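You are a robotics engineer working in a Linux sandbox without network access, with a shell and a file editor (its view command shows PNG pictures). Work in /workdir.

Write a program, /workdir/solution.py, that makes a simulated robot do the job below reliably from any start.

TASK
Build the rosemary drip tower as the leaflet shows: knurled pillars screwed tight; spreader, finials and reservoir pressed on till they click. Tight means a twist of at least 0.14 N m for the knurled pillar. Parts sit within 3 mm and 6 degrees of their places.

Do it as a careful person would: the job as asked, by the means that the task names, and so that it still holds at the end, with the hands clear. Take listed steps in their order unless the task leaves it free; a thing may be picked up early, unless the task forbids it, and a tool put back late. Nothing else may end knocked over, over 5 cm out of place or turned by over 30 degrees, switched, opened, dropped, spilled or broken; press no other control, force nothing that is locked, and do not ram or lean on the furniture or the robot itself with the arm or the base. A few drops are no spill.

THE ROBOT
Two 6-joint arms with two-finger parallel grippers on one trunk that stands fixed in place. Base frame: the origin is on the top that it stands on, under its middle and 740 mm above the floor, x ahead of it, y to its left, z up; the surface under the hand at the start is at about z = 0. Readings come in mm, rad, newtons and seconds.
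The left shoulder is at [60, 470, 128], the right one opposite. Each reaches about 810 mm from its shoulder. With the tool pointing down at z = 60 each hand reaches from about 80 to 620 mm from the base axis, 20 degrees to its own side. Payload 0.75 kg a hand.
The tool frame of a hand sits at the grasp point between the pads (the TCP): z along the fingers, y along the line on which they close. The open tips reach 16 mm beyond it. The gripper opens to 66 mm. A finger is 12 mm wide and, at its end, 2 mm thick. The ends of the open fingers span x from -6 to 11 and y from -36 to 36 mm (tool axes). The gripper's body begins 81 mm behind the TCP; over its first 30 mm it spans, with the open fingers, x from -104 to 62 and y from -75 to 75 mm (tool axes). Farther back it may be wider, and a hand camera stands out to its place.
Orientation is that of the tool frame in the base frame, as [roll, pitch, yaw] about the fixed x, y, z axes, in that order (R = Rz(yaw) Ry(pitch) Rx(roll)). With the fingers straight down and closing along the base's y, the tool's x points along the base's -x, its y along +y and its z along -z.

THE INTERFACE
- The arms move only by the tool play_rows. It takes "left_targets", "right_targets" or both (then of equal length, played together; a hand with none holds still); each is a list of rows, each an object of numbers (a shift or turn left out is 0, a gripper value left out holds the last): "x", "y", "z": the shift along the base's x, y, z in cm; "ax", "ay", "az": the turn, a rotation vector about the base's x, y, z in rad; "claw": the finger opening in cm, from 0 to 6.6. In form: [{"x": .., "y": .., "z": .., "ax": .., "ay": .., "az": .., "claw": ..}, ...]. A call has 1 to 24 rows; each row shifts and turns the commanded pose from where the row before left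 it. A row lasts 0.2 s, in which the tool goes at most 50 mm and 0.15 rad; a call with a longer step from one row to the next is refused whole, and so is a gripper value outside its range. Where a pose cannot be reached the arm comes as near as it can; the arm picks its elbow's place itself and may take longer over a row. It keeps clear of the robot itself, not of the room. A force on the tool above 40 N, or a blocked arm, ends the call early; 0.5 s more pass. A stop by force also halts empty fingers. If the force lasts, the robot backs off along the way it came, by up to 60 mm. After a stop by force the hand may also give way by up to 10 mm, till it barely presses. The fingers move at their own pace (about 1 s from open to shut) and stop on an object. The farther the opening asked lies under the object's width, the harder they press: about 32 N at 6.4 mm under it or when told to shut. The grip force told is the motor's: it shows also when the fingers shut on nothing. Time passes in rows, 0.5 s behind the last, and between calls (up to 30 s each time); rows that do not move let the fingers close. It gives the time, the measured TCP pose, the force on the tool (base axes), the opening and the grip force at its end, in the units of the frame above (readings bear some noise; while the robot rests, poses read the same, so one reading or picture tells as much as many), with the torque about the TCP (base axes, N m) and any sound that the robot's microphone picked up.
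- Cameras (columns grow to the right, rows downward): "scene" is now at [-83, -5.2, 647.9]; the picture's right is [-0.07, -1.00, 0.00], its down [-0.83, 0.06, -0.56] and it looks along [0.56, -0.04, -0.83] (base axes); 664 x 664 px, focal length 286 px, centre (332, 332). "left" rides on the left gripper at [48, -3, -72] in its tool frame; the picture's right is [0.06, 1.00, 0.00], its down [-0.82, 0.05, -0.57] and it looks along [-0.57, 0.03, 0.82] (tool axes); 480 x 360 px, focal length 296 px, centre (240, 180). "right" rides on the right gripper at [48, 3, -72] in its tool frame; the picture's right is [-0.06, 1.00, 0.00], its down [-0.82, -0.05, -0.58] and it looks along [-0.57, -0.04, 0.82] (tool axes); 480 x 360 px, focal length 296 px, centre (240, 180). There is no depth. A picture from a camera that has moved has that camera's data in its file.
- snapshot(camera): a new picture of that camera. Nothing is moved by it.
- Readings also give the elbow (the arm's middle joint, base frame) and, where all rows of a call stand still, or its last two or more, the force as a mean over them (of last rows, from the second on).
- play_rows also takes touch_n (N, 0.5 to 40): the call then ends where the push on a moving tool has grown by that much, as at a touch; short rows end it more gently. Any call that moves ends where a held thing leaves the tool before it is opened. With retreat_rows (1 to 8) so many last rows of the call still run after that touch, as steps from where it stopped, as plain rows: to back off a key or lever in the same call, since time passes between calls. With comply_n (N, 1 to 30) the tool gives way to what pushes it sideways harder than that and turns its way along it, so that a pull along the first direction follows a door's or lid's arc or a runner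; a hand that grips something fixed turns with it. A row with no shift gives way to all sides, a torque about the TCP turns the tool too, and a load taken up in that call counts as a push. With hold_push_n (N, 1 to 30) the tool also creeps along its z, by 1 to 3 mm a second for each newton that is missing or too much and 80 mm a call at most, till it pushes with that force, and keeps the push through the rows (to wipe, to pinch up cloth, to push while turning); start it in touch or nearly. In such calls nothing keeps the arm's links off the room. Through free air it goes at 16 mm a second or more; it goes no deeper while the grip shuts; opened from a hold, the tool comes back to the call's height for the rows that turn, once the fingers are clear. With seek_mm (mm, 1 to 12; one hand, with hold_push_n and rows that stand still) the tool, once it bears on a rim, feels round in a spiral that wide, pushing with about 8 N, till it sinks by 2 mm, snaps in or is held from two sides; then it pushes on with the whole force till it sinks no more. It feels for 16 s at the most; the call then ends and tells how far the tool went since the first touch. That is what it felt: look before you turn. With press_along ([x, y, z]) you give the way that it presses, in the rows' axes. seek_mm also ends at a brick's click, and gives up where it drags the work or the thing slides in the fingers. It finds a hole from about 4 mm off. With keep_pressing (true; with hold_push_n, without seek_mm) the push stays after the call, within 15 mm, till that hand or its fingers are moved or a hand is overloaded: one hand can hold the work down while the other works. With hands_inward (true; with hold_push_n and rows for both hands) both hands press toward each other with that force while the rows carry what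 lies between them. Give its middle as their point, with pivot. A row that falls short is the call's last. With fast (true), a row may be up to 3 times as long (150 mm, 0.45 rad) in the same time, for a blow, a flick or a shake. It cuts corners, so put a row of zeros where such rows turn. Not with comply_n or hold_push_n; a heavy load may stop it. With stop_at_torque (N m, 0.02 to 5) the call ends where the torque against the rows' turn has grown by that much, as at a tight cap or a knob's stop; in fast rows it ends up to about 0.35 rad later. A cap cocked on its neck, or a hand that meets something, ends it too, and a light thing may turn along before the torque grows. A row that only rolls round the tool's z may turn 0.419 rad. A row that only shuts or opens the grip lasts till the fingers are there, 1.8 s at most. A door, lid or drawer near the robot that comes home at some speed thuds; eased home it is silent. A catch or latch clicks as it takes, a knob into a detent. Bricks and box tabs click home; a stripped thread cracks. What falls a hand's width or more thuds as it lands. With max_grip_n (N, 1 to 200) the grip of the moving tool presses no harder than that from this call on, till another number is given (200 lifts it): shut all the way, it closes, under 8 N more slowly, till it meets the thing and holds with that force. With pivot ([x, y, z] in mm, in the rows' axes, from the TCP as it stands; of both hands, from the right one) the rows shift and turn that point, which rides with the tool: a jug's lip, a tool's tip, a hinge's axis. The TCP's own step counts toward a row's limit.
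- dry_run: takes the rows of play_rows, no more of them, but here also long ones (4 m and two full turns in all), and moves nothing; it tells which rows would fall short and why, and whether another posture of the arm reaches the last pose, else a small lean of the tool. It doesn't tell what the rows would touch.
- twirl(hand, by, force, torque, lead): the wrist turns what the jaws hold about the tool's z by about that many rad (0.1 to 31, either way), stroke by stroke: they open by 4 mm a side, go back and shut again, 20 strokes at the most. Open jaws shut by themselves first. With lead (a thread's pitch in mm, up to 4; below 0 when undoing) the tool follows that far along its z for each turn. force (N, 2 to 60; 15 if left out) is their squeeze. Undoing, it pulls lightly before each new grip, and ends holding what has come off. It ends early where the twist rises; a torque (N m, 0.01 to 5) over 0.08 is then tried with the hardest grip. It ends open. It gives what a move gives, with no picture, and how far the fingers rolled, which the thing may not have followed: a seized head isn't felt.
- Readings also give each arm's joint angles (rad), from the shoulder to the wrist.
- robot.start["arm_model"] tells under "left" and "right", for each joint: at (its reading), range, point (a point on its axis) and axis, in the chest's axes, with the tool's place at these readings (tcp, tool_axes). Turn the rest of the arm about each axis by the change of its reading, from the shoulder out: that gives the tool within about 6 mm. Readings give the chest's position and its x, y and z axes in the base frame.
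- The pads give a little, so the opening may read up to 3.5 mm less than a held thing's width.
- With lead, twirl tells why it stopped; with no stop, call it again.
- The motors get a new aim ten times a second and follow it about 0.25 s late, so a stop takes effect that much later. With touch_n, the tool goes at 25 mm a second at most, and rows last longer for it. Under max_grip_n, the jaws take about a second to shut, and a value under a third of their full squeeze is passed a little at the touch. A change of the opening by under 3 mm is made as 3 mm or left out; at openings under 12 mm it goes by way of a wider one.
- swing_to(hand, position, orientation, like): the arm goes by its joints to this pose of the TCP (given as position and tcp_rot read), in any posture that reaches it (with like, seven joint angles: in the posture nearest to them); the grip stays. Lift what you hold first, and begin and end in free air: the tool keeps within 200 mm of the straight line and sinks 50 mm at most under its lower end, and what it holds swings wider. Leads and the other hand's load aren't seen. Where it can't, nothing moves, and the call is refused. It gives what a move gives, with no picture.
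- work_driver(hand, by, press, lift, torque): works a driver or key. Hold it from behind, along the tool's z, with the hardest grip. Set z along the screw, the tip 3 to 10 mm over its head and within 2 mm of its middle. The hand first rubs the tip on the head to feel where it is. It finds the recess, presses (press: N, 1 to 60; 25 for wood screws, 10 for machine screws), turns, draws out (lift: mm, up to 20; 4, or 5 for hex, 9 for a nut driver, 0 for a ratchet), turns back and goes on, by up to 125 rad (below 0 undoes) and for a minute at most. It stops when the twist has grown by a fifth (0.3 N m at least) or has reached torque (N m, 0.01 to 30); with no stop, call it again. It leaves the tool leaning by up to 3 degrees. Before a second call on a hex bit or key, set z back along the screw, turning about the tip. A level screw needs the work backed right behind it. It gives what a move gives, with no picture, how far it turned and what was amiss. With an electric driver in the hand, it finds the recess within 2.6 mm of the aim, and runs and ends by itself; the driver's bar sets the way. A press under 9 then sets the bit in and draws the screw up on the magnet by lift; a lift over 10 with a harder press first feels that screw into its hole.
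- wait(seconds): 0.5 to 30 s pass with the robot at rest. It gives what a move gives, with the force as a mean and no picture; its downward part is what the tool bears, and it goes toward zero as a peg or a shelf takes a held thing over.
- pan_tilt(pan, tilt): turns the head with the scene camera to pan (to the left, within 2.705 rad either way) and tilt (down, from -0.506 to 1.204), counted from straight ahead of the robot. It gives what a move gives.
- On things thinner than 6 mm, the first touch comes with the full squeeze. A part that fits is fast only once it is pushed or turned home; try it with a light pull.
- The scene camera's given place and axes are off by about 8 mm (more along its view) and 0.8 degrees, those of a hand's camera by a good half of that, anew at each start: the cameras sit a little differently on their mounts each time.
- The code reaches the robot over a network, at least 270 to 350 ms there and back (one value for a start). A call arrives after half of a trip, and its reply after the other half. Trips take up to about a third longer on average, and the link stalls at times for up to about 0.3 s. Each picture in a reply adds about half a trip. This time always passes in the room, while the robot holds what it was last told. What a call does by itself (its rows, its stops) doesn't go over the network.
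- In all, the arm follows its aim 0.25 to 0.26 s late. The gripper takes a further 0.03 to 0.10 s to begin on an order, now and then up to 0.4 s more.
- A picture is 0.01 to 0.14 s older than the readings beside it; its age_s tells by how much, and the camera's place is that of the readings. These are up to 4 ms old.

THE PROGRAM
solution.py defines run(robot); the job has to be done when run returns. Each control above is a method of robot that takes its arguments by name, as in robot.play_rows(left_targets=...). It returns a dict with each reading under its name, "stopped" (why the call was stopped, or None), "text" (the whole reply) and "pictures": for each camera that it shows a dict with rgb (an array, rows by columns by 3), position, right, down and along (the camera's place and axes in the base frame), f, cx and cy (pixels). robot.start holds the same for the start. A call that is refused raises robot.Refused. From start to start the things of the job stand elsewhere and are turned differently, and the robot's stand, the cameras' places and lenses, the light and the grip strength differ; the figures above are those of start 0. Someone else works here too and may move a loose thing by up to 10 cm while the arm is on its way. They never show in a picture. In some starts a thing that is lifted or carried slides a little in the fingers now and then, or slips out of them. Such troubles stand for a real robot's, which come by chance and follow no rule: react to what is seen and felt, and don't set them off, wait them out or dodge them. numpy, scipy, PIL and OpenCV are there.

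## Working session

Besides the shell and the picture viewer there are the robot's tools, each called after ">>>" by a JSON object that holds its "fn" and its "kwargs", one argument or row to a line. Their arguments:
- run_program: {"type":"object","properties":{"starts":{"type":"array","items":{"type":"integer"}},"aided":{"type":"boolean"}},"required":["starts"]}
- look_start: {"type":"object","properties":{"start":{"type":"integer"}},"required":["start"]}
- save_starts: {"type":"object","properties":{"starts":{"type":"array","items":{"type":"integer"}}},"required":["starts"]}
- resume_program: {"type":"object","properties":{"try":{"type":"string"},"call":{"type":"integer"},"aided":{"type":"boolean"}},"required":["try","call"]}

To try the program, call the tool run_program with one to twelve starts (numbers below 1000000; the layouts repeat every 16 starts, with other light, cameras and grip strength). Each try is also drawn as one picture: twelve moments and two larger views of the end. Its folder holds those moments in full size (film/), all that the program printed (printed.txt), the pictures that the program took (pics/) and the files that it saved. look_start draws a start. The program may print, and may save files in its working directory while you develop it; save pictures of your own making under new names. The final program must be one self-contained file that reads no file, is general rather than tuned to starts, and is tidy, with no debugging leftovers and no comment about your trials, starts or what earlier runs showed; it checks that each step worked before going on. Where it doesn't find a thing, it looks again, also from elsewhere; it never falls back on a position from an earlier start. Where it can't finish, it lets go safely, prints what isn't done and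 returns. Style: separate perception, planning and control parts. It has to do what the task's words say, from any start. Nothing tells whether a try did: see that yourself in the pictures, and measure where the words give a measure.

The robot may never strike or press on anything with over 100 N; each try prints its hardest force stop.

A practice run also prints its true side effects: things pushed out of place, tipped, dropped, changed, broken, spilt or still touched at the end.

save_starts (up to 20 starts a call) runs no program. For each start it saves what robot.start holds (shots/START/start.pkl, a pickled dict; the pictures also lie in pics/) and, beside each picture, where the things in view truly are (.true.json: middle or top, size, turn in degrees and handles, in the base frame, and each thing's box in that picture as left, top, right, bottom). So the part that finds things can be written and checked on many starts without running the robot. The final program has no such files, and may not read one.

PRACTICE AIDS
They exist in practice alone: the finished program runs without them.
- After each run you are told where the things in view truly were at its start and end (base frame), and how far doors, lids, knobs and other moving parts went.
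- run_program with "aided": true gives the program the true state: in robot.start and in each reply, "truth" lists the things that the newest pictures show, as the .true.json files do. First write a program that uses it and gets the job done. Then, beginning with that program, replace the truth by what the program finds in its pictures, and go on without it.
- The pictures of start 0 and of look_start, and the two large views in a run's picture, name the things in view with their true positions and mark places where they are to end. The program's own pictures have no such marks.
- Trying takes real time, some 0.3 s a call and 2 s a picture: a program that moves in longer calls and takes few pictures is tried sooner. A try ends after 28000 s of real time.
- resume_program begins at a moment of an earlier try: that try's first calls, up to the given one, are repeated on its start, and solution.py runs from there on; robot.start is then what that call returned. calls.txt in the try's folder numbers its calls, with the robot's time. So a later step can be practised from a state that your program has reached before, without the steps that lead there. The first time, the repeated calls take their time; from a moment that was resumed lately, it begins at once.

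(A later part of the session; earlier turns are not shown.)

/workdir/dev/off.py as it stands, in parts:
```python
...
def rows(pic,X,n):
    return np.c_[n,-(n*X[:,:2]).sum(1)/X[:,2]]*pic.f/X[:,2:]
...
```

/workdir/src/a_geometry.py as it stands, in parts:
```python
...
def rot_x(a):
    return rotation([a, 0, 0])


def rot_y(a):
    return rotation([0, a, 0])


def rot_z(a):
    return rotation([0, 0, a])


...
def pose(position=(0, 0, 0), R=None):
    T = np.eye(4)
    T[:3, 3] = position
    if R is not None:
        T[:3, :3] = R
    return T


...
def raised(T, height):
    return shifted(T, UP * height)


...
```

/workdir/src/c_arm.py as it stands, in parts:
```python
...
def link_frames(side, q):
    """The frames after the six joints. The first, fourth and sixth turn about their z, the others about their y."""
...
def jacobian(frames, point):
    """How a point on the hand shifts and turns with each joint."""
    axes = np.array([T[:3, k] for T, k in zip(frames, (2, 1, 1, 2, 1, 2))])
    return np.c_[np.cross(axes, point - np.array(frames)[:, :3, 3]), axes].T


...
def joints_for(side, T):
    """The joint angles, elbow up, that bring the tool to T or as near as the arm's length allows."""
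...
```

>>> {"fn": "run_program", "kwargs": {
  "starts": [0,1,2,4,5,7,9,10,11,12,14,15],
  "aided": true
}}

```text
start 0: the program ran to its end; ended at 219 s after 115 calls; force stops 0; side effects: none; picture: runs/012_start0/film.png
truly, at the start (base frame, mm): tower base middle [237.0, -35.0, 17.0], turned 91.0 degrees; drip saucer middle [69.0, -165.0, 7.0], turned -32.0 degrees; beaker middle [308.0, -307.0, 26.0], turned -44.0 degrees; plain pillar middle [436.0, 146.0, 58.0], turned -92.0 degrees; plain pillar middle [361.0, 148.0, 58.0], turned -92.0 degrees; dark shelf middle [391.0, -1.0, 16.0], turned -97.0 degrees; pale shelf middle [466.0, -10.0, 16.0], turned -97.0 degrees; herb chamber middle [565.0, -304.0, 31.0], turned -163.0 degrees; stem filter middle [272.0, -185.0, 35.0], turned -138.0 degrees; rosemary basket middle [340.0, 311.0, 27.0], turned 73.0 degrees; drip nozzle middle [451.0, -316.0, 46.0], turned -90.0 degrees; sealing ring middle [255.0, 148.0, 10.0], turned 1.0 degrees; reservoir lid middle [217.0, -426.0, 8.0], turned -27.0 degrees; vent stopper middle [451.0, -376.0, 41.0], turned -90.0 degrees; knurled pillar middle [440.0, 286.0, 63.0], turned -92.0 degrees; finial middle [102.0, 93.0, 11.0], turned 145.0 degrees
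truly, at the end (base frame, mm): tower base middle [237.0, -35.0, 17.0], turned 91.0 degrees; drip saucer middle [69.0, -165.0, 7.0], turned -32.0 degrees; beaker middle [308.0, -307.0, 26.0], turned -44.0 degrees; plain pillar middle [436.0, 146.0, 58.0], turned -92.0 degrees; plain pillar middle [361.0, 148.0, 58.0], turned -92.0 degrees; dark shelf middle [391.0, -1.0, 16.0], turned -97.0 degrees; pale shelf middle [466.0, -10.0, 16.0], turned -97.0 degrees; herb chamber middle [565.0, -304.0, 31.0], turned -163.0 degrees; stem filter middle [272.0, -185.0, 35.0], turned -138.0 degrees; rosemary basket middle [340.0, 311.0, 27.0], turned 73.0 degrees; drip nozzle middle [451.0, -316.0, 46.0], turned -90.0 degrees; sealing ring middle [255.0, 148.0, 10.0], turned 1.0 degrees; reservoir lid middle [217.0, -426.0, 8.0], turned -27.0 degrees; vent stopper middle [451.0, -376.0, 41.0], turned -90.0 degrees; knurled pillar middle [440.0, 286.0, 63.0], turned -92.0 degrees; finial middle [102.0, 93.0, 11.0], turned 145.0 degrees
cpus 2 /workdir/runs/012_start0 True
claw 0.0 21.9
down [2.7 2.9 0.7 0.1] [-0.  -0.1 -0.7] [ 0.2  0.2 -0.2]
claw 0.0 24.9
down [1.4 3.5 0.3 0.4] [-0.3 -0.3 -1.2] [-0.2  0.1  0. ]
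cpu 0.6725113650000001

start 1: the program ran to its end; ended at 222 s after 116 calls; force stops 0; side effects: none; picture: runs/012_start1/film.png
truly, at the start (base frame, mm): tower base middle [291.0, -17.0, 17.0], turned -93.0 degrees; drip saucer middle [172.0, -233.0, 7.0], turned -66.0 degrees; beaker middle [298.0, -223.0, 26.0], turned 76.0 degrees; plain pillar middle [471.0, 191.0, 58.0], turned -88.0 degrees; plain pillar middle [396.0, 188.0, 58.0], turned -88.0 degrees; dark shelf middle [404.0, -10.0, 16.0], turned -90.0 degrees; pale shelf middle [480.0, -10.0, 16.0], turned -90.0 degrees; herb chamber middle [381.0, -225.0, 31.0], turned -108.0 degrees; stem filter middle [200.0, -423.0, 35.0], turned -10.0 degrees; rosemary basket middle [81.0, 263.0, 19.0], turned -16.0 degrees; drip nozzle middle [466.0, -229.0, 46.0], turned -87.0 degrees; sealing ring middle [412.0, 150.0, 9.0], turned -178.0 degrees; reservoir lid middle [415.0, -429.0, 8.0], turned 26.0 degrees; vent stopper middle [469.0, -289.0, 41.0], turned -87.0 degrees; knurled pillar middle [465.0, 331.0, 63.0], turned -88.0 degrees; finial middle [123.0, -4.0, 11.0], turned 76.0 degrees
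truly, at the end (base frame, mm): tower base middle [291.0, -17.0, 17.0], turned -93.0 degrees; drip saucer middle [172.0, -233.0, 7.0], turned -66.0 degrees; beaker middle [298.0, -223.0, 26.0], turned 76.0 degrees; plain pillar middle [471.0, 191.0, 58.0], turned -88.0 degrees; plain pillar middle [396.0, 188.0, 58.0], turned -88.0 degrees; dark shelf middle [404.0, -10.0, 16.0], turned -90.0 degrees; pale shelf middle [480.0, -10.0, 16.0], turned -90.0 degrees; herb chamber middle [381.0, -225.0, 31.0], turned -108.0 degrees; stem filter middle [200.0, -423.0, 35.0], turned -10.0 degrees; rosemary basket middle [81.0, 263.0, 19.0], turned -16.0 degrees; drip nozzle middle [466.0, -229.0, 46.0], turned -87.0 degrees; sealing ring middle [412.0, 150.0, 9.0], turned -178.0 degrees; reservoir lid middle [415.0, -429.0, 8.0], turned 26.0 degrees; vent stopper middle [469.0, -289.0, 41.0], turned -87.0 degrees; knurled pillar middle [465.0, 331.0, 63.0], turned -88.0 degrees; finial middle [123.0, -4.0, 11.0], turned 76.0 degrees
cpus 2 /workdir/runs/012_start1 True
claw 0.0 22.2
down [3.2 3.8 2.9 0.4] [ 0.3 -0.2  0. ] [-0.1  0.3 -0.1]
claw 0.0 21.8
down [4.4 1.2 0.8 0.7] [-0.4  0.6  1.2] [ 0.1 -0.2  0.2]
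cpu 0.6769719779999999

start 2: the program ran to its end; ended at 194 s after 112 calls; force stops 0; side effects: none; picture: runs/012_start2/film.png
truly, at the start (base frame, mm): tower base middle [216.0, -88.0, 17.0], turned -90.0 degrees; drip saucer middle [88.0, -157.0, 7.0], turned -86.0 degrees; beaker middle [323.0, -410.0, 26.0], turned 54.0 degrees; plain pillar middle [370.0, 55.0, 58.0], turned -90.0 degrees; plain pillar middle [295.0, 55.0, 58.0], turned -90.0 degrees; dark shelf middle [338.0, -139.0, 16.0], turned -88.0 degrees; pale shelf middle [414.0, -135.0, 16.0], turned -88.0 degrees; herb chamber middle [518.0, -393.0, 31.0], turned 133.0 degrees; stem filter middle [278.0, -551.0, 35.0], turned 143.0 degrees; rosemary basket middle [479.0, 173.0, 19.0], turned 142.0 degrees; drip nozzle middle [405.0, -365.0, 46.0], turned -90.0 degrees; sealing ring middle [152.0, 226.0, 4.0], turned -169.0 degrees; reservoir lid middle [118.0, -313.0, 8.0], turned -90.0 degrees; vent stopper middle [405.0, -425.0, 41.0], turned -90.0 degrees; knurled pillar middle [370.0, 195.0, 63.0], turned -90.0 degrees; finial middle [80.0, 140.0, 11.0], turned -141.0 degrees
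truly, at the end (base frame, mm): tower base middle [216.0, -88.0, 17.0], turned -90.0 degrees; drip saucer middle [88.0, -157.0, 7.0], turned -86.0 degrees; beaker middle [323.0, -410.0, 26.0], turned 54.0 degrees; plain pillar middle [370.0, 55.0, 58.0], turned -90.0 degrees; plain pillar middle [295.0, 55.0, 58.0], turned -90.0 degrees; dark shelf middle [338.0, -139.0, 16.0], turned -88.0 degrees; pale shelf middle [414.0, -135.0, 16.0], turned -88.0 degrees; herb chamber middle [518.0, -393.0, 31.0], turned 133.0 degrees; stem filter middle [278.0, -551.0, 35.0], turned 143.0 degrees; rosemary basket middle [479.0, 173.0, 19.0], turned 142.0 degrees; drip nozzle middle [405.0, -365.0, 46.0], turned -90.0 degrees; sealing ring middle [152.0, 226.0, 4.0], turned -169.0 degrees; reservoir lid middle [118.0, -313.0, 8.0], turned -90.0 degrees; vent stopper middle [405.0, -425.0, 41.0], turned -90.0 degrees; knurled pillar middle [370.0, 195.0, 63.0], turned -90.0 degrees; finial middle [80.0, 140.0, 11.0], turned -141.0 degrees
cpus 2 /workdir/runs/012_start2 True
claw 0.0 22.5
down [3.  2.2 0.3 1.4] [-0.8 -1.2  0.7] [ 0.   0.1 -0.1]
claw 0.0 23.6
down [3.4 4.  1.4 0.3] [ 0.3  0.  -0. ] [-0.3  0.2 -0.2]
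cpu 0.6698345640000001

start 4: the program ran to its end; ended at 204 s after 116 calls; force stops 0; side effects: none; picture: runs/012_start4/film.png
truly, at the start (base frame, mm): tower base middle [269.0, 11.0, 17.0], turned -98.0 degrees; drip saucer middle [227.0, -187.0, 7.0], turned 77.0 degrees; beaker middle [281.0, -371.0, 26.0], turned 177.0 degrees; plain pillar middle [420.0, 205.0, 58.0], turned -90.0 degrees; plain pillar middle [345.0, 205.0, 58.0], turned -90.0 degrees; dark shelf middle [393.0, 46.0, 16.0], turned -86.0 degrees; pale shelf middle [469.0, 51.0, 16.0], turned -86.0 degrees; herb chamber middle [349.0, -202.0, 31.0], turned -3.0 degrees; stem filter middle [536.0, -349.0, 35.0], turned 63.0 degrees; rosemary basket middle [506.0, 381.0, 19.0], turned 144.0 degrees; drip nozzle middle [434.0, -189.0, 46.0], turned -96.0 degrees; sealing ring middle [473.0, 191.0, 4.0], turned -34.0 degrees; reservoir lid middle [561.0, -252.0, 8.0], turned 31.0 degrees; vent stopper middle [428.0, -248.0, 41.0], turned -96.0 degrees; knurled pillar middle [420.0, 345.0, 63.0], turned -90.0 degrees; finial middle [174.0, 158.0, 11.0], turned 76.0 degrees
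truly, at the end (base frame, mm): tower base middle [269.0, 11.0, 17.0], turned -98.0 degrees; drip saucer middle [227.0, -187.0, 7.0], turned 77.0 degrees; beaker middle [281.0, -371.0, 26.0], turned 177.0 degrees; plain pillar middle [420.0, 205.0, 58.0], turned -90.0 degrees; plain pillar middle [345.0, 205.0, 58.0], turned -90.0 degrees; dark shelf middle [393.0, 46.0, 16.0], turned -86.0 degrees; pale shelf middle [469.0, 51.0, 16.0], turned -86.0 degrees; herb chamber middle [349.0, -202.0, 31.0], turned -3.0 degrees; stem filter middle [536.0, -349.0, 35.0], turned 63.0 degrees; rosemary basket middle [506.0, 381.0, 19.0], turned 144.0 degrees; drip nozzle middle [434.0, -189.0, 46.0], turned -96.0 degrees; sealing ring middle [473.0, 191.0, 4.0], turned -34.0 degrees; reservoir lid middle [561.0, -252.0, 8.0], turned 31.0 degrees; vent stopper middle [428.0, -248.0, 41.0], turned -96.0 degrees; knurled pillar middle [420.0, 345.0, 63.0], turned -90.0 degrees; finial middle [174.0, 158.0, 11.0], turned 76.0 degrees
cpus 2 /workdir/runs/012_start4 True
claw 0.0 26.0
down [3.8 2.6 0.6 0.3] [-0.2 -0.3 -0.2] [ 0.1 -0.1  0.2]
claw 0.0 25.9
down [5.4 3.8 1.9 1.8] [-1.7  0.7  1.3] [ 0.  -0.1  0.1]
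cpu 0.674472697

start 5: the program ran to its end; ended at 197 s after 110 calls; force stops 0; side effects: none; picture: runs/012_start5/film.png
truly, at the start (base frame, mm): tower base middle [176.0, -37.0, 17.0], turned -87.0 degrees; drip saucer middle [141.0, -223.0, 7.0], turned -1.0 degrees; beaker middle [72.0, -335.0, 26.0], turned 166.0 degrees; plain pillar middle [370.0, 105.0, 58.0], turned -90.0 degrees; plain pillar middle [295.0, 105.0, 58.0], turned -90.0 degrees; dark shelf middle [333.0, -54.0, 16.0], turned -90.0 degrees; pale shelf middle [409.0, -54.0, 16.0], turned -90.0 degrees; herb chamber middle [533.0, -337.0, 31.0], turned 98.0 degrees; stem filter middle [312.0, -375.0, 35.0], turned 85.0 degrees; rosemary basket middle [207.0, 197.0, 27.0], turned -96.0 degrees; drip nozzle middle [384.0, -280.0, 46.0], turned -86.0 degrees; sealing ring middle [455.0, 191.0, 4.0], turned 158.0 degrees; reservoir lid middle [181.0, -324.0, 8.0], turned 132.0 degrees; vent stopper middle [388.0, -340.0, 41.0], turned -86.0 degrees; knurled pillar middle [370.0, 245.0, 63.0], turned -90.0 degrees; finial middle [34.0, 107.0, 11.0], turned 0.0 degrees
truly, at the end (base frame, mm): tower base middle [176.0, -37.0, 17.0], turned -87.0 degrees; drip saucer middle [141.0, -223.0, 7.0], turned -1.0 degrees; beaker middle [72.0, -335.0, 26.0], turned 166.0 degrees; plain pillar middle [370.0, 105.0, 58.0], turned -90.0 degrees; plain pillar middle [295.0, 105.0, 58.0], turned -90.0 degrees; dark shelf middle [333.0, -54.0, 16.0], turned -90.0 degrees; pale shelf middle [409.0, -54.0, 16.0], turned -90.0 degrees; herb chamber middle [533.0, -337.0, 31.0], turned 98.0 degrees; stem filter middle [312.0, -375.0, 35.0], turned 85.0 degrees; rosemary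 basket middle [207.0, 197.0, 27.0], turned -96.0 degrees; drip nozzle middle [384.0, -280.0, 46.0], turned -86.0 degrees; sealing ring middle [455.0, 191.0, 4.0], turned 158.0 degrees; reservoir lid middle [181.0, -324.0, 8.0], turned 132.0 degrees; vent stopper middle [388.0, -340.0, 41.0], turned -86.0 degrees; knurled pillar middle [370.0, 245.0, 63.0], turned -90.0 degrees; finial middle [34.0, 107.0, 11.0], turned 0.0 degrees
cpus 2 /workdir/runs/012_start5 True
claw 0.0 24.9
down [0.8 1.2 0.8 0.5] [ 0.  -0.5  0.7] [-0.  -0.2 -0. ]
claw 0.0 23.1
down [3.4 2.8 0.6 0.3] [-0.3 -0.1 -0.1] [-0.2  0.1  0. ]
cpu 0.6738489110000001

start 7: the program ran to its end; ended at 215 s after 112 calls; force stops 0; side effects: none; picture: runs/012_start7/film.png
truly, at the start (base frame, mm): tower base middle [189.0, 57.0, 17.0], turned 83.0 degrees; drip saucer middle [152.0, -115.0, 7.0], turned 81.0 degrees; beaker middle [70.0, -170.0, 26.0], turned 89.0 degrees; plain pillar middle [370.0, 205.0, 58.0], turned -90.0 degrees; plain pillar middle [295.0, 205.0, 58.0], turned -90.0 degrees; dark shelf middle [327.0, 66.0, 16.0], turned -98.0 degrees; pale shelf middle [402.0, 57.0, 16.0], turned -98.0 degrees; herb chamber middle [292.0, -228.0, 31.0], turned 100.0 degrees; stem filter middle [493.0, -280.0, 35.0], turned -154.0 degrees; rosemary basket middle [230.0, 317.0, 27.0], turned -68.0 degrees; drip nozzle middle [405.0, -198.0, 46.0], turned -94.0 degrees; sealing ring middle [461.0, 288.0, 4.0], turned 0.0 degrees; reservoir lid middle [102.0, -300.0, 8.0], turned 139.0 degrees; vent stopper middle [401.0, -258.0, 41.0], turned -94.0 degrees; knurled pillar middle [370.0, 345.0, 63.0], turned -90.0 degrees; finial middle [239.0, 396.0, 9.0], turned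 -4.0 degrees
truly, at the end (base frame, mm): tower base middle [189.0, 57.0, 17.0], turned 83.0 degrees; drip saucer middle [152.0, -115.0, 7.0], turned 81.0 degrees; beaker middle [70.0, -170.0, 26.0], turned 89.0 degrees; plain pillar middle [370.0, 205.0, 58.0], turned -90.0 degrees; plain pillar middle [295.0, 205.0, 58.0], turned -90.0 degrees; dark shelf middle [327.0, 66.0, 16.0], turned -98.0 degrees; pale shelf middle [402.0, 57.0, 16.0], turned -98.0 degrees; herb chamber middle [292.0, -228.0, 31.0], turned 100.0 degrees; stem filter middle [493.0, -280.0, 35.0], turned -154.0 degrees; rosemary basket middle [230.0, 317.0, 27.0], turned -68.0 degrees; drip nozzle middle [405.0, -198.0, 46.0], turned -94.0 degrees; sealing ring middle [461.0, 288.0, 4.0], turned 0.0 degrees; reservoir lid middle [102.0, -300.0, 8.0], turned 139.0 degrees; vent stopper middle [401.0, -258.0, 41.0], turned -94.0 degrees; knurled pillar middle [370.0, 345.0, 63.0], turned -90.0 degrees; finial middle [239.0, 396.0, 9.0], turned -4.0 degrees
cpus 2 /workdir/runs/012_start7 True
claw 0.0 19.6
down [3.9 2.3 0.7 0.4] [0.1 0.4 0.6] [-0.2 -0.1 -0.1]
claw 0.0 20.9
down [4.9 2.7 1.2 1.1] [-1.   0.4  0.2] [-0.1 -0.   0.2]
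cpu 0.669627798

start 9: the program ran to its end; ended at 207 s after 115 calls; force stops 0; side effects: none; picture: runs/012_start9/film.png
truly, at the start (base frame, mm): tower base middle [292.0, 5.0, 17.0], turned -87.0 degrees; drip saucer middle [190.0, -256.0, 7.0], turned 131.0 degrees; beaker middle [109.0, -41.0, 26.0], turned 123.0 degrees; plain pillar middle [419.0, 159.0, 58.0], turned -89.0 degrees; plain pillar middle [344.0, 158.0, 58.0], turned -89.0 degrees; dark shelf middle [404.0, -10.0, 16.0], turned -90.0 degrees; pale shelf middle [480.0, -10.0, 16.0], turned -90.0 degrees; herb chamber middle [513.0, -264.0, 31.0], turned -89.0 degrees; stem filter middle [598.0, -270.0, 35.0], turned -26.0 degrees; rosemary basket middle [247.0, 197.0, 27.0], turned 17.0 degrees; drip nozzle middle [446.0, -259.0, 46.0], turned -93.0 degrees; sealing ring middle [105.0, 199.0, 4.0], turned 34.0 degrees; reservoir lid middle [332.0, -298.0, 8.0], turned -43.0 degrees; vent stopper middle [443.0, -319.0, 41.0], turned -93.0 degrees; knurled pillar middle [416.0, 299.0, 63.0], turned -89.0 degrees; finial middle [487.0, 152.0, 11.0], turned 117.0 degrees
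truly, at the end (base frame, mm): tower base middle [292.0, 5.0, 17.0], turned -87.0 degrees; drip saucer middle [190.0, -256.0, 7.0], turned 131.0 degrees; beaker middle [109.0, -41.0, 26.0], turned 123.0 degrees; plain pillar middle [419.0, 159.0, 58.0], turned -89.0 degrees; plain pillar middle [344.0, 158.0, 58.0], turned -89.0 degrees; dark shelf middle [404.0, -10.0, 16.0], turned -90.0 degrees; pale shelf middle [480.0, -10.0, 16.0], turned -90.0 degrees; herb chamber middle [513.0, -264.0, 31.0], turned -89.0 degrees; stem filter middle [598.0, -270.0, 35.0], turned -26.0 degrees; rosemary basket middle [247.0, 197.0, 27.0], turned 17.0 degrees; drip nozzle middle [446.0, -259.0, 46.0], turned -93.0 degrees; sealing ring middle [105.0, 199.0, 4.0], turned 34.0 degrees; reservoir lid middle [332.0, -298.0, 8.0], turned -43.0 degrees; vent stopper middle [443.0, -319.0, 41.0], turned -93.0 degrees; knurled pillar middle [416.0, 299.0, 63.0], turned -89.0 degrees; finial middle [487.0, 152.0, 11.0], turned 117.0 degrees
cpus 2 /workdir/runs/012_start9 True
claw 0.0 21.8
down [4.5 4.5 1.4 1. ] [-0.9  0.3  0.2] [ 0.   0.1 -0. ]
claw 0.0 21.0
down [6.2 2.4 1.  1.6] [-1.5  0.6 -0. ] [-0.   0.1 -0.1]
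cpu 0.6447759319999999

start 10: the program ran to its end; ended at 199 s after 108 calls; force stops 0; side effects: none; picture: runs/012_start10/film.png
truly, at the start (base frame, mm): tower base middle [227.0, -2.0, 17.0], turned -68.0 degrees; drip saucer middle [90.0, -139.0, 7.0], turned 176.0 degrees; beaker middle [298.0, -195.0, 26.0], turned -170.0 degrees; plain pillar middle [420.0, 155.0, 58.0], turned -90.0 degrees; plain pillar middle [345.0, 155.0, 58.0], turned -90.0 degrees; dark shelf middle [384.0, 20.0, 16.0], turned -88.0 degrees; pale shelf middle [460.0, 23.0, 16.0], turned -88.0 degrees; herb chamber middle [291.0, -476.0, 31.0], turned 141.0 degrees; stem filter middle [193.0, -326.0, 35.0], turned 163.0 degrees; rosemary basket middle [159.0, 204.0, 19.0], turned -39.0 degrees; drip nozzle middle [406.0, -254.0, 46.0], turned -84.0 degrees; sealing ring middle [513.0, 287.0, 4.0], turned 41.0 degrees; reservoir lid middle [551.0, -433.0, 8.0], turned 17.0 degrees; vent stopper middle [411.0, -314.0, 41.0], turned -84.0 degrees; knurled pillar middle [420.0, 295.0, 63.0], turned -90.0 degrees; finial middle [279.0, 265.0, 19.0], turned 8.0 degrees
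truly, at the end (base frame, mm): tower base middle [227.0, -2.0, 17.0], turned -68.0 degrees; drip saucer middle [90.0, -139.0, 7.0], turned 176.0 degrees; beaker middle [298.0, -195.0, 26.0], turned -170.0 degrees; plain pillar middle [420.0, 155.0, 58.0], turned -90.0 degrees; plain pillar middle [345.0, 155.0, 58.0], turned -90.0 degrees; dark shelf middle [384.0, 20.0, 16.0], turned -88.0 degrees; pale shelf middle [460.0, 23.0, 16.0], turned -88.0 degrees; herb chamber middle [291.0, -476.0, 31.0], turned 141.0 degrees; stem filter middle [193.0, -326.0, 35.0], turned 163.0 degrees; rosemary basket middle [159.0, 204.0, 19.0], turned -39.0 degrees; drip nozzle middle [406.0, -254.0, 46.0], turned -84.0 degrees; sealing ring middle [513.0, 287.0, 4.0], turned 41.0 degrees; reservoir lid middle [551.0, -433.0, 8.0], turned 17.0 degrees; vent stopper middle [411.0, -314.0, 41.0], turned -84.0 degrees; knurled pillar middle [420.0, 295.0, 63.0], turned -90.0 degrees; finial middle [279.0, 265.0, 19.0], turned 8.0 degrees
cpus 2 /workdir/runs/012_start10 True
claw 0.0 25.5
down [2.4 1.2 1.3 1.1] [0.9 0.7 0.3] [0.  0.  0.1]
claw 0.0 25.6
down [3.5 2.2 1.1 0.7] [0.5 0.5 2. ] [ 0.1 -0.3 -0.3]
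cpu 0.6601963789999999

start 11: the program ran to its end; ended at 198 s after 108 calls; force stops 0; side effects: none; picture: runs/012_start11/film.png
truly, at the start (base frame, mm): tower base middle [201.0, -7.0, 17.0], turned 6.0 degrees; drip saucer middle [247.0, -205.0, 7.0], turned -35.0 degrees; beaker middle [218.0, -348.0, 26.0], turned 118.0 degrees; plain pillar middle [420.0, 155.0, 58.0], turned -90.0 degrees; plain pillar middle [345.0, 155.0, 58.0], turned -90.0 degrees; dark shelf middle [374.0, 1.0, 16.0], turned -97.0 degrees; pale shelf middle [450.0, -8.0, 16.0], turned -97.0 degrees; herb chamber middle [542.0, -299.0, 31.0], turned 37.0 degrees; stem filter middle [117.0, -146.0, 35.0], turned -105.0 degrees; rosemary basket middle [499.0, 341.0, 19.0], turned -156.0 degrees; drip nozzle middle [445.0, -254.0, 46.0], turned -85.0 degrees; sealing ring middle [119.0, 160.0, 4.0], turned -36.0 degrees; reservoir lid middle [329.0, -394.0, 8.0], turned -178.0 degrees; vent stopper middle [450.0, -314.0, 41.0], turned -85.0 degrees; knurled pillar middle [420.0, 295.0, 63.0], turned -90.0 degrees; finial middle [212.0, 358.0, 11.0], turned 75.0 degrees
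truly, at the end (base frame, mm): tower base middle [201.0, -7.0, 17.0], turned 6.0 degrees; drip saucer middle [247.0, -205.0, 7.0], turned -35.0 degrees; beaker middle [218.0, -348.0, 26.0], turned 118.0 degrees; plain pillar middle [420.0, 155.0, 58.0], turned -90.0 degrees; plain pillar middle [345.0, 155.0, 58.0], turned -90.0 degrees; dark shelf middle [374.0, 1.0, 16.0], turned -97.0 degrees; pale shelf middle [450.0, -8.0, 16.0], turned -97.0 degrees; herb chamber middle [542.0, -299.0, 31.0], turned 37.0 degrees; stem filter middle [117.0, -146.0, 35.0], turned -105.0 degrees; rosemary basket middle [499.0, 341.0, 19.0], turned -156.0 degrees; drip nozzle middle [445.0, -254.0, 46.0], turned -85.0 degrees; sealing ring middle [119.0, 160.0, 4.0], turned -36.0 degrees; reservoir lid middle [329.0, -394.0, 8.0], turned -178.0 degrees; vent stopper middle [450.0, -314.0, 41.0], turned -85.0 degrees; knurled pillar middle [420.0, 295.0, 63.0], turned -90.0 degrees; finial middle [212.0, 358.0, 11.0], turned 75.0 degrees
cpus 2 /workdir/runs/012_start11 True
claw 0.0 25.6
down [8.  1.2 1.1 0.8] [-0.7 -0.5  0.6] [ 0.3 -0.2 -0.3]
claw 0.0 23.5
down [6.9 1.3 2.  1. ] [-0.8 -0.6 -1.6] [-0.2  0.1  0.2]
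cpu 0.71413984

start 12: the program ran to its end; ended at 204 s after 108 calls; force stops 0; side effects: none; picture: runs/012_start12/film.png
truly, at the start (base frame, mm): tower base middle [211.0, -20.0, 17.0], turned 167.0 degrees; drip saucer middle [325.0, -292.0, 7.0], turned 38.0 degrees; beaker middle [157.0, -165.0, 26.0], turned 124.0 degrees; plain pillar middle [420.0, 105.0, 58.0], turned -90.0 degrees; plain pillar middle [345.0, 105.0, 58.0], turned -90.0 degrees; dark shelf middle [371.0, -51.0, 16.0], turned -91.0 degrees; pale shelf middle [447.0, -52.0, 16.0], turned -91.0 degrees; herb chamber middle [366.0, -396.0, 31.0], turned -122.0 degrees; stem filter middle [170.0, -247.0, 35.0], turned -12.0 degrees; rosemary basket middle [140.0, 240.0, 19.0], turned 66.0 degrees; drip nozzle middle [455.0, -315.0, 46.0], turned -90.0 degrees; sealing ring middle [183.0, 323.0, 4.0], turned 90.0 degrees; reservoir lid middle [639.0, -341.0, 8.0], turned 40.0 degrees; vent stopper middle [455.0, -375.0, 41.0], turned -90.0 degrees; knurled pillar middle [420.0, 245.0, 63.0], turned -90.0 degrees; finial middle [420.0, 59.0, 11.0], turned 0.0 degrees
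truly, at the end (base frame, mm): tower base middle [211.0, -20.0, 17.0], turned 167.0 degrees; drip saucer middle [325.0, -292.0, 7.0], turned 38.0 degrees; beaker middle [157.0, -165.0, 26.0], turned 124.0 degrees; plain pillar middle [420.0, 105.0, 58.0], turned -90.0 degrees; plain pillar middle [345.0, 105.0, 58.0], turned -90.0 degrees; dark shelf middle [371.0, -51.0, 16.0], turned -91.0 degrees; pale shelf middle [447.0, -52.0, 16.0], turned -91.0 degrees; herb chamber middle [366.0, -396.0, 31.0], turned -122.0 degrees; stem filter middle [170.0, -247.0, 35.0], turned -12.0 degrees; rosemary basket middle [140.0, 240.0, 19.0], turned 66.0 degrees; drip nozzle middle [455.0, -315.0, 46.0], turned -90.0 degrees; sealing ring middle [183.0, 323.0, 4.0], turned 90.0 degrees; reservoir lid middle [639.0, -341.0, 8.0], turned 40.0 degrees; vent stopper middle [455.0, -375.0, 41.0], turned -90.0 degrees; knurled pillar middle [420.0, 245.0, 63.0], turned -90.0 degrees; finial middle [420.0, 59.0, 11.0], turned 0.0 degrees
cpus 2 /workdir/runs/012_start12 True
claw 0.0 21.0
down [1.5 1.2 0.6 1.2] [ 0.7 -1.   1.1] [-0.  -0.1 -0. ]
claw 0.0 21.5
down [3.2 3.4 0.6 0.6] [ 0.4 -0.4  0.8] [ 0.1  0.  -0.1]
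cpu 0.6648008859999999

start 14: the program ran to its end; ended at 198 s after 110 calls; force stops 0; side effects: none; picture: runs/012_start14/film.png
truly, at the start (base frame, mm): tower base middle [165.0, -74.0, 17.0], turned -90.0 degrees; drip saucer middle [170.0, -318.0, 7.0], turned -160.0 degrees; beaker middle [70.0, -251.0, 26.0], turned 95.0 degrees; plain pillar middle [376.0, 192.0, 58.0], turned -88.0 degrees; plain pillar middle [301.0, 189.0, 58.0], turned -88.0 degrees; dark shelf middle [329.0, 44.0, 16.0], turned -85.0 degrees; pale shelf middle [405.0, 51.0, 16.0], turned -85.0 degrees; herb chamber middle [343.0, -397.0, 31.0], turned 154.0 degrees; stem filter middle [277.0, -99.0, 35.0], turned 18.0 degrees; rosemary basket middle [228.0, 71.0, 19.0], turned 167.0 degrees; drip nozzle middle [408.0, -180.0, 46.0], turned -81.0 degrees; sealing ring middle [439.0, 311.0, 4.0], turned -90.0 degrees; reservoir lid middle [304.0, -251.0, 8.0], turned 121.0 degrees; vent stopper middle [417.0, -240.0, 41.0], turned -81.0 degrees; knurled pillar middle [370.0, 332.0, 63.0], turned -88.0 degrees; finial middle [139.0, 312.0, 11.0], turned 39.0 degrees
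truly, at the end (base frame, mm): tower base middle [165.0, -74.0, 17.0], turned -90.0 degrees; drip saucer middle [170.0, -318.0, 7.0], turned -160.0 degrees; beaker middle [70.0, -251.0, 26.0], turned 95.0 degrees; plain pillar middle [376.0, 192.0, 58.0], turned -88.0 degrees; plain pillar middle [301.0, 189.0, 58.0], turned -88.0 degrees; dark shelf middle [329.0, 44.0, 16.0], turned -85.0 degrees; pale shelf middle [405.0, 51.0, 16.0], turned -85.0 degrees; herb chamber middle [343.0, -397.0, 31.0], turned 154.0 degrees; stem filter middle [277.0, -99.0, 35.0], turned 18.0 degrees; rosemary basket middle [228.0, 71.0, 19.0], turned 167.0 degrees; drip nozzle middle [408.0, -180.0, 46.0], turned -81.0 degrees; sealing ring middle [439.0, 311.0, 4.0], turned -90.0 degrees; reservoir lid middle [304.0, -251.0, 8.0], turned 121.0 degrees; vent stopper middle [417.0, -240.0, 41.0], turned -81.0 degrees; knurled pillar middle [370.0, 332.0, 63.0], turned -88.0 degrees; finial middle [139.0, 312.0, 11.0], turned 39.0 degrees
cpus 2 /workdir/runs/012_start14 True
claw 0.0 19.7
down [5.3 3.4 2.1 0.7] [-0.4 -0.5  0.8] [ 0.  -0.2  0.3]
claw 0.0 19.5
down [4.4 5.1 1.5 1.6] [ 0.8 -1.3  0.2] [-0.4  0.3 -0. ]
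cpu 0.6696689020000001

start 15: the program ran to its end; ended at 201 s after 109 calls; force stops 0; side effects: none; picture: runs/012_start15/film.png
truly, at the start (base frame, mm): tower base middle [265.0, -5.0, 17.0], turned 92.0 degrees; drip saucer middle [305.0, -475.0, 7.0], turned -34.0 degrees; beaker middle [377.0, -232.0, 26.0], turned 171.0 degrees; plain pillar middle [420.0, 155.0, 58.0], turned -90.0 degrees; plain pillar middle [345.0, 155.0, 58.0], turned -90.0 degrees; dark shelf middle [381.0, 15.0, 16.0], turned -97.0 degrees; pale shelf middle [456.0, 6.0, 16.0], turned -97.0 degrees; herb chamber middle [160.0, -272.0, 31.0], turned 161.0 degrees; stem filter middle [278.0, -171.0, 35.0], turned -124.0 degrees; rosemary basket middle [515.0, 336.0, 19.0], turned 44.0 degrees; drip nozzle middle [465.0, -276.0, 46.0], turned -96.0 degrees; sealing ring middle [313.0, 295.0, 12.0], turned -113.0 degrees; reservoir lid middle [186.0, -167.0, 8.0], turned 131.0 degrees; vent stopper middle [459.0, -336.0, 41.0], turned -96.0 degrees; knurled pillar middle [420.0, 295.0, 63.0], turned -90.0 degrees; finial middle [114.0, 16.0, 11.0], turned -55.0 degrees
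truly, at the end (base frame, mm): tower base middle [265.0, -5.0, 17.0], turned 92.0 degrees; drip saucer middle [305.0, -475.0, 7.0], turned -34.0 degrees; beaker middle [377.0, -232.0, 26.0], turned 171.0 degrees; plain pillar middle [420.0, 155.0, 58.0], turned -90.0 degrees; plain pillar middle [345.0, 155.0, 58.0], turned -90.0 degrees; dark shelf middle [381.0, 15.0, 16.0], turned -97.0 degrees; pale shelf middle [456.0, 6.0, 16.0], turned -97.0 degrees; herb chamber middle [160.0, -272.0, 31.0], turned 161.0 degrees; stem filter middle [278.0, -171.0, 35.0], turned -124.0 degrees; rosemary basket middle [515.0, 336.0, 19.0], turned 44.0 degrees; drip nozzle middle [465.0, -276.0, 46.0], turned -96.0 degrees; sealing ring middle [313.0, 295.0, 12.0], turned -113.0 degrees; reservoir lid middle [186.0, -167.0, 8.0], turned 131.0 degrees; vent stopper middle [459.0, -336.0, 41.0], turned -96.0 degrees; knurled pillar middle [420.0, 295.0, 63.0], turned -90.0 degrees; finial middle [114.0, 16.0, 11.0], turned -55.0 degrees
cpus 2 /workdir/runs/012_start15 True
claw 0.0 23.2
down [3.2 3.4 0.9 0.2] [ 0.1  0.2 -0.3] [ 0.3  0.  -0.3]
claw 0.0 25.5
down [2.5 2.2 0.5 0.9] [-0.9  0.1  1.3] [-0.2  0.2  0.1]
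cpu 0.6929761670000001
```

```bash
cd /workdir
cat > dev/a11.py <<'E'
import pickle,glob
exec(open('src/a_geometry.py').read()); exec(open('src/c_arm.py').read())
np.set_printoptions(precision=1,suppress=True,linewidth=170)
X=[];Y=[]
for f in sorted(glob.glob('runs/012*/log.pkl')):
    P=pickle.load(open(f,'rb'))[-1]['data']
    for side in ('left','right'):
        O=[o for s,_,o in P if s==side]; rows=[]
        for k,o in enumerate(O):
            r,p,y=o[side+'_tcp_rot']; T=pose(o[side+'_position'],rot_z(y)@rot_y(p)@rot_x(r)); q=joints_for(side,T)
            if k==0: T0=T; w0=np.r_[o[side+'_wrist_force'],o[side+'_torque']]
            lag=joints_for(side,raised(T0,-2.5*k))-q; F=link_frames(side,q); J=jacobian(F,T[:3,3]); w=np.r_[o[side+'_wrist_force'],o[side+'_torque']]-w0
            tau=-J.T@(w*[1,1,1,1000,1000,1000])/1000; Rz=rot_z(q[0]).T
            rows.append(np.r_[Rz@(T-T0)[:3,3],Rz@w[:3],lag*1000,tau]); X.append(lag); Y.append(tau)
        if 'start0/' in f: print(side); print(np.array(rows))
X=np.array(X);Y=np.array(Y)
for j in range(6): print(j,np.polyfit(X[:,j],Y[:,j],1),np.corrcoef(X[:,j],Y[:,j])[0,1].round(3),X[:,j].std()*1000)
E
python3 dev/a11.py; python3 - <<'E'
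import pickle,cv2,numpy as np
L=[e for e in pickle.load(open('/workdir/runs/012_start7/log.pkl','rb')) if e['tag'] in('survey','cal')]
ims=[cv2.resize(e['pic']['rgb'][::-1,::-1,::-1],None,fx=.75,fy=.75,interpolation=cv2.INTER_AREA) for e in L]
cv2.imwrite('/tmp/m.jpg',np.vstack([np.hstack(ims[i:i+5]) for i in range(0,30,5)]))
E
```

```text
left
[[  0.    0.    0.    0.    0.    0.    0.    0.    0.    0.    0.    0.    0.    0.    0.    0.    0.    0. ]
 [ -0.1  -0.1  -1.7  -0.4  -0.3   0.5   0.2   1.9   0.1  -0.2  -2.    0.3   0.2   0.2   0.    0.   -0.   -0. ]
 [  0.    0.   -6.   -1.3  -1.6  -0.4  -0.6  -2.   -0.8   5.9   2.8  -7.8   1.   -0.4  -0.6  -0.1  -0.3  -0.2]
 [ -0.6  -0.4  -7.5  -1.5  -1.7  -0.8  -0.1   1.5  -2.6   9.9   1.1 -12.9   1.   -0.2  -0.5  -0.1   0.   -0.2]
 [ -0.7  -0.7  -8.9  -6.8  -1.1   2.6  -0.2   3.7  -0.6  17.1  -5.  -16.8   0.6   0.7  -1.5   0.   -0.8  -0. ]
 [  0.6  -1.   -8.9  -1.9  -1.    3.   -0.8   6.9  -0.2  29.    0.4 -30.3   0.7   1.4   0.3  -0.1   0.   -0.2]
 [  1.6  -0.9  -8.9  -4.7  -0.2   5.4  -1.7  10.4   1.1  38.2   1.5 -39.3   0.2   2.4   0.2  -0.2  -0.1  -0.2]
 [  2.3  -0.9  -8.9  -6.2  -2.    7.   -1.6  14.2   3.7  38.8  -1.8 -39.9   1.2   3.1   0.3  -0.1  -0.2  -0.2]
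 [  3.5  -1.2  -9.   -4.8  -2.5   8.4  -1.1  17.3   4.9  41.7   0.9 -43.2   1.5   3.9   1.3  -0.1   0.2  -0.2]
 [  4.2  -1.3  -9.1  -6.1  -0.1  10.4  -1.2  21.5   4.1  45.2   4.5 -46.    0.1   4.9   1.6  -0.    0.3  -0. ]
 [  5.   -1.   -9.   -7.7  -1.8  12.2  -2.3  25.6   5.4  55.1   4.  -56.6   1.2   5.7   1.7  -0.1   0.3  -0.2]
 [  6.1  -1.3  -9.1  -8.2  -0.5  14.3  -1.   28.9   6.1  46.2   7.1 -45.4   0.4   6.8   2.2  -0.1   0.5  -0.1]
 [  6.7  -1.3  -9.1 -13.3  -0.4  16.7  -1.   33.5   6.8  47.8   5.9 -47.1   0.3   7.6   1.4  -0.1   0.   -0.1]
 [  8.1  -1.1  -8.9 -10.6   0.5  18.4  -1.4  36.6   9.1  50.7   7.4 -50.3  -0.2   8.8   2.9  -0.    0.7  -0. ]
 [  8.6  -1.3  -9.  -12.9  -1.1  19.8  -0.9  41.2   8.5  51.1   8.4 -50.4   0.8   9.3   2.6  -0.1   0.5  -0.2]
 [  9.4  -1.3  -9.3 -13.5  -2.2  21.5  -0.6  44.3  11.   47.4   5.8 -48.1   1.3  10.2   3.1  -0.1   0.7  -0.2]
 [ 10.2  -1.3  -9.1 -19.5  -0.6  25.   -1.1  48.8  12.   59.4   5.3 -61.9   0.5  11.6   2.3  -0.1   0.2  -0.1]]
right
[[  0.    0.    0.    0.    0.    0.    0.    0.    0.    0.    0.    0.    0.    0.    0.    0.    0.    0. ]
 [  0.2  -0.   -3.4  -0.2  -0.9   1.    0.   -2.   -0.1  -0.    2.1   0.    0.4   0.5   0.3   0.1   0.   -0. ]
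 [  0.1  -0.2  -5.4  -0.7  -0.1   0.    0.3   0.1  -2.1   0.1   3.9   0.2   0.   -0.   -0.2   0.   -0.1  -0. ]
 [  0.5   0.   -8.7  -0.2  -0.5   0.2  -0.1  -3.5   1.1   0.3   2.4  -1.3   0.3   0.1  -0.    0.1  -0.1  -0. ]
 [ -0.4  -0.1 -10.8  -0.5   0.1   1.1   0.   -0.1  -2.8   0.3   3.   -1.1  -0.    0.5   0.2  -0.   -0.   -0. ]
 [ -0.8  -0.2 -13.   -1.7  -0.   -0.3   0.4   1.4  -4.2   0.2   2.8  -0.7   0.1  -0.3  -0.7   0.1  -0.3  -0. ]
 [ -0.2  -0.5 -13.3  -2.4  -0.9   4.3   1.2   5.4  -3.   -0.3   1.6   1.4   0.4   1.7   0.4   0.1  -0.4  -0. ]
 [  0.7  -0.7 -13.3  -4.9  -0.2   6.7   1.5   8.4   1.3  -0.2  -2.6   1.6   0.1   2.8   0.5  -0.1  -0.5  -0.1]
 [  0.7  -0.7 -13.3 -12.7  -0.4  12.8   1.5  12.6   4.   -0.2  -9.5   1.6   0.3   4.8  -0.6   0.   -2.   -0.1]
 [  1.3  -0.5 -13.3 -11.7  -0.7  14.8   1.3  17.1   5.5  -0.4 -11.6   1.5   0.4   5.7   0.2   0.   -1.8  -0.1]
 [  2.5  -0.6 -13.1  -9.7  -0.7  16.2   0.8  20.7   9.1   1.4 -13.8  -0.1   0.4   6.6   1.4   0.   -1.4  -0.1]
 [  3.   -0.8 -13.2  -9.5  -0.9  18.3   1.4  24.9  11.1   0.9 -16.9   0.7   0.4   7.6   2.    0.   -1.3  -0.1]
 [  4.2  -0.7 -13.3 -14.8  -0.6  21.4   1.1  28.8  12.9   1.  -16.6   0.4   0.3   8.6   1.2   0.   -2.1  -0.1]
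 [  5.3  -0.5 -13.1 -15.9  -0.8  23.1   0.7  32.7  15.9   1.4 -18.6  -0.3   0.4   9.3   1.3   0.   -2.3  -0.1]]
0 [-36.6   0.1] -0.067 0.969973794402442
1 [260.3   0.5] 0.955 13.732386801185525
2 [276.5   0.3] 0.792 4.534831071132878
3 [-0.9  0. ] -0.118 11.856900217027361
4 [62.5  0.1] 0.711 6.608462228046121
5 [ 1.6 -0. ] 0.272 12.810005066175
```

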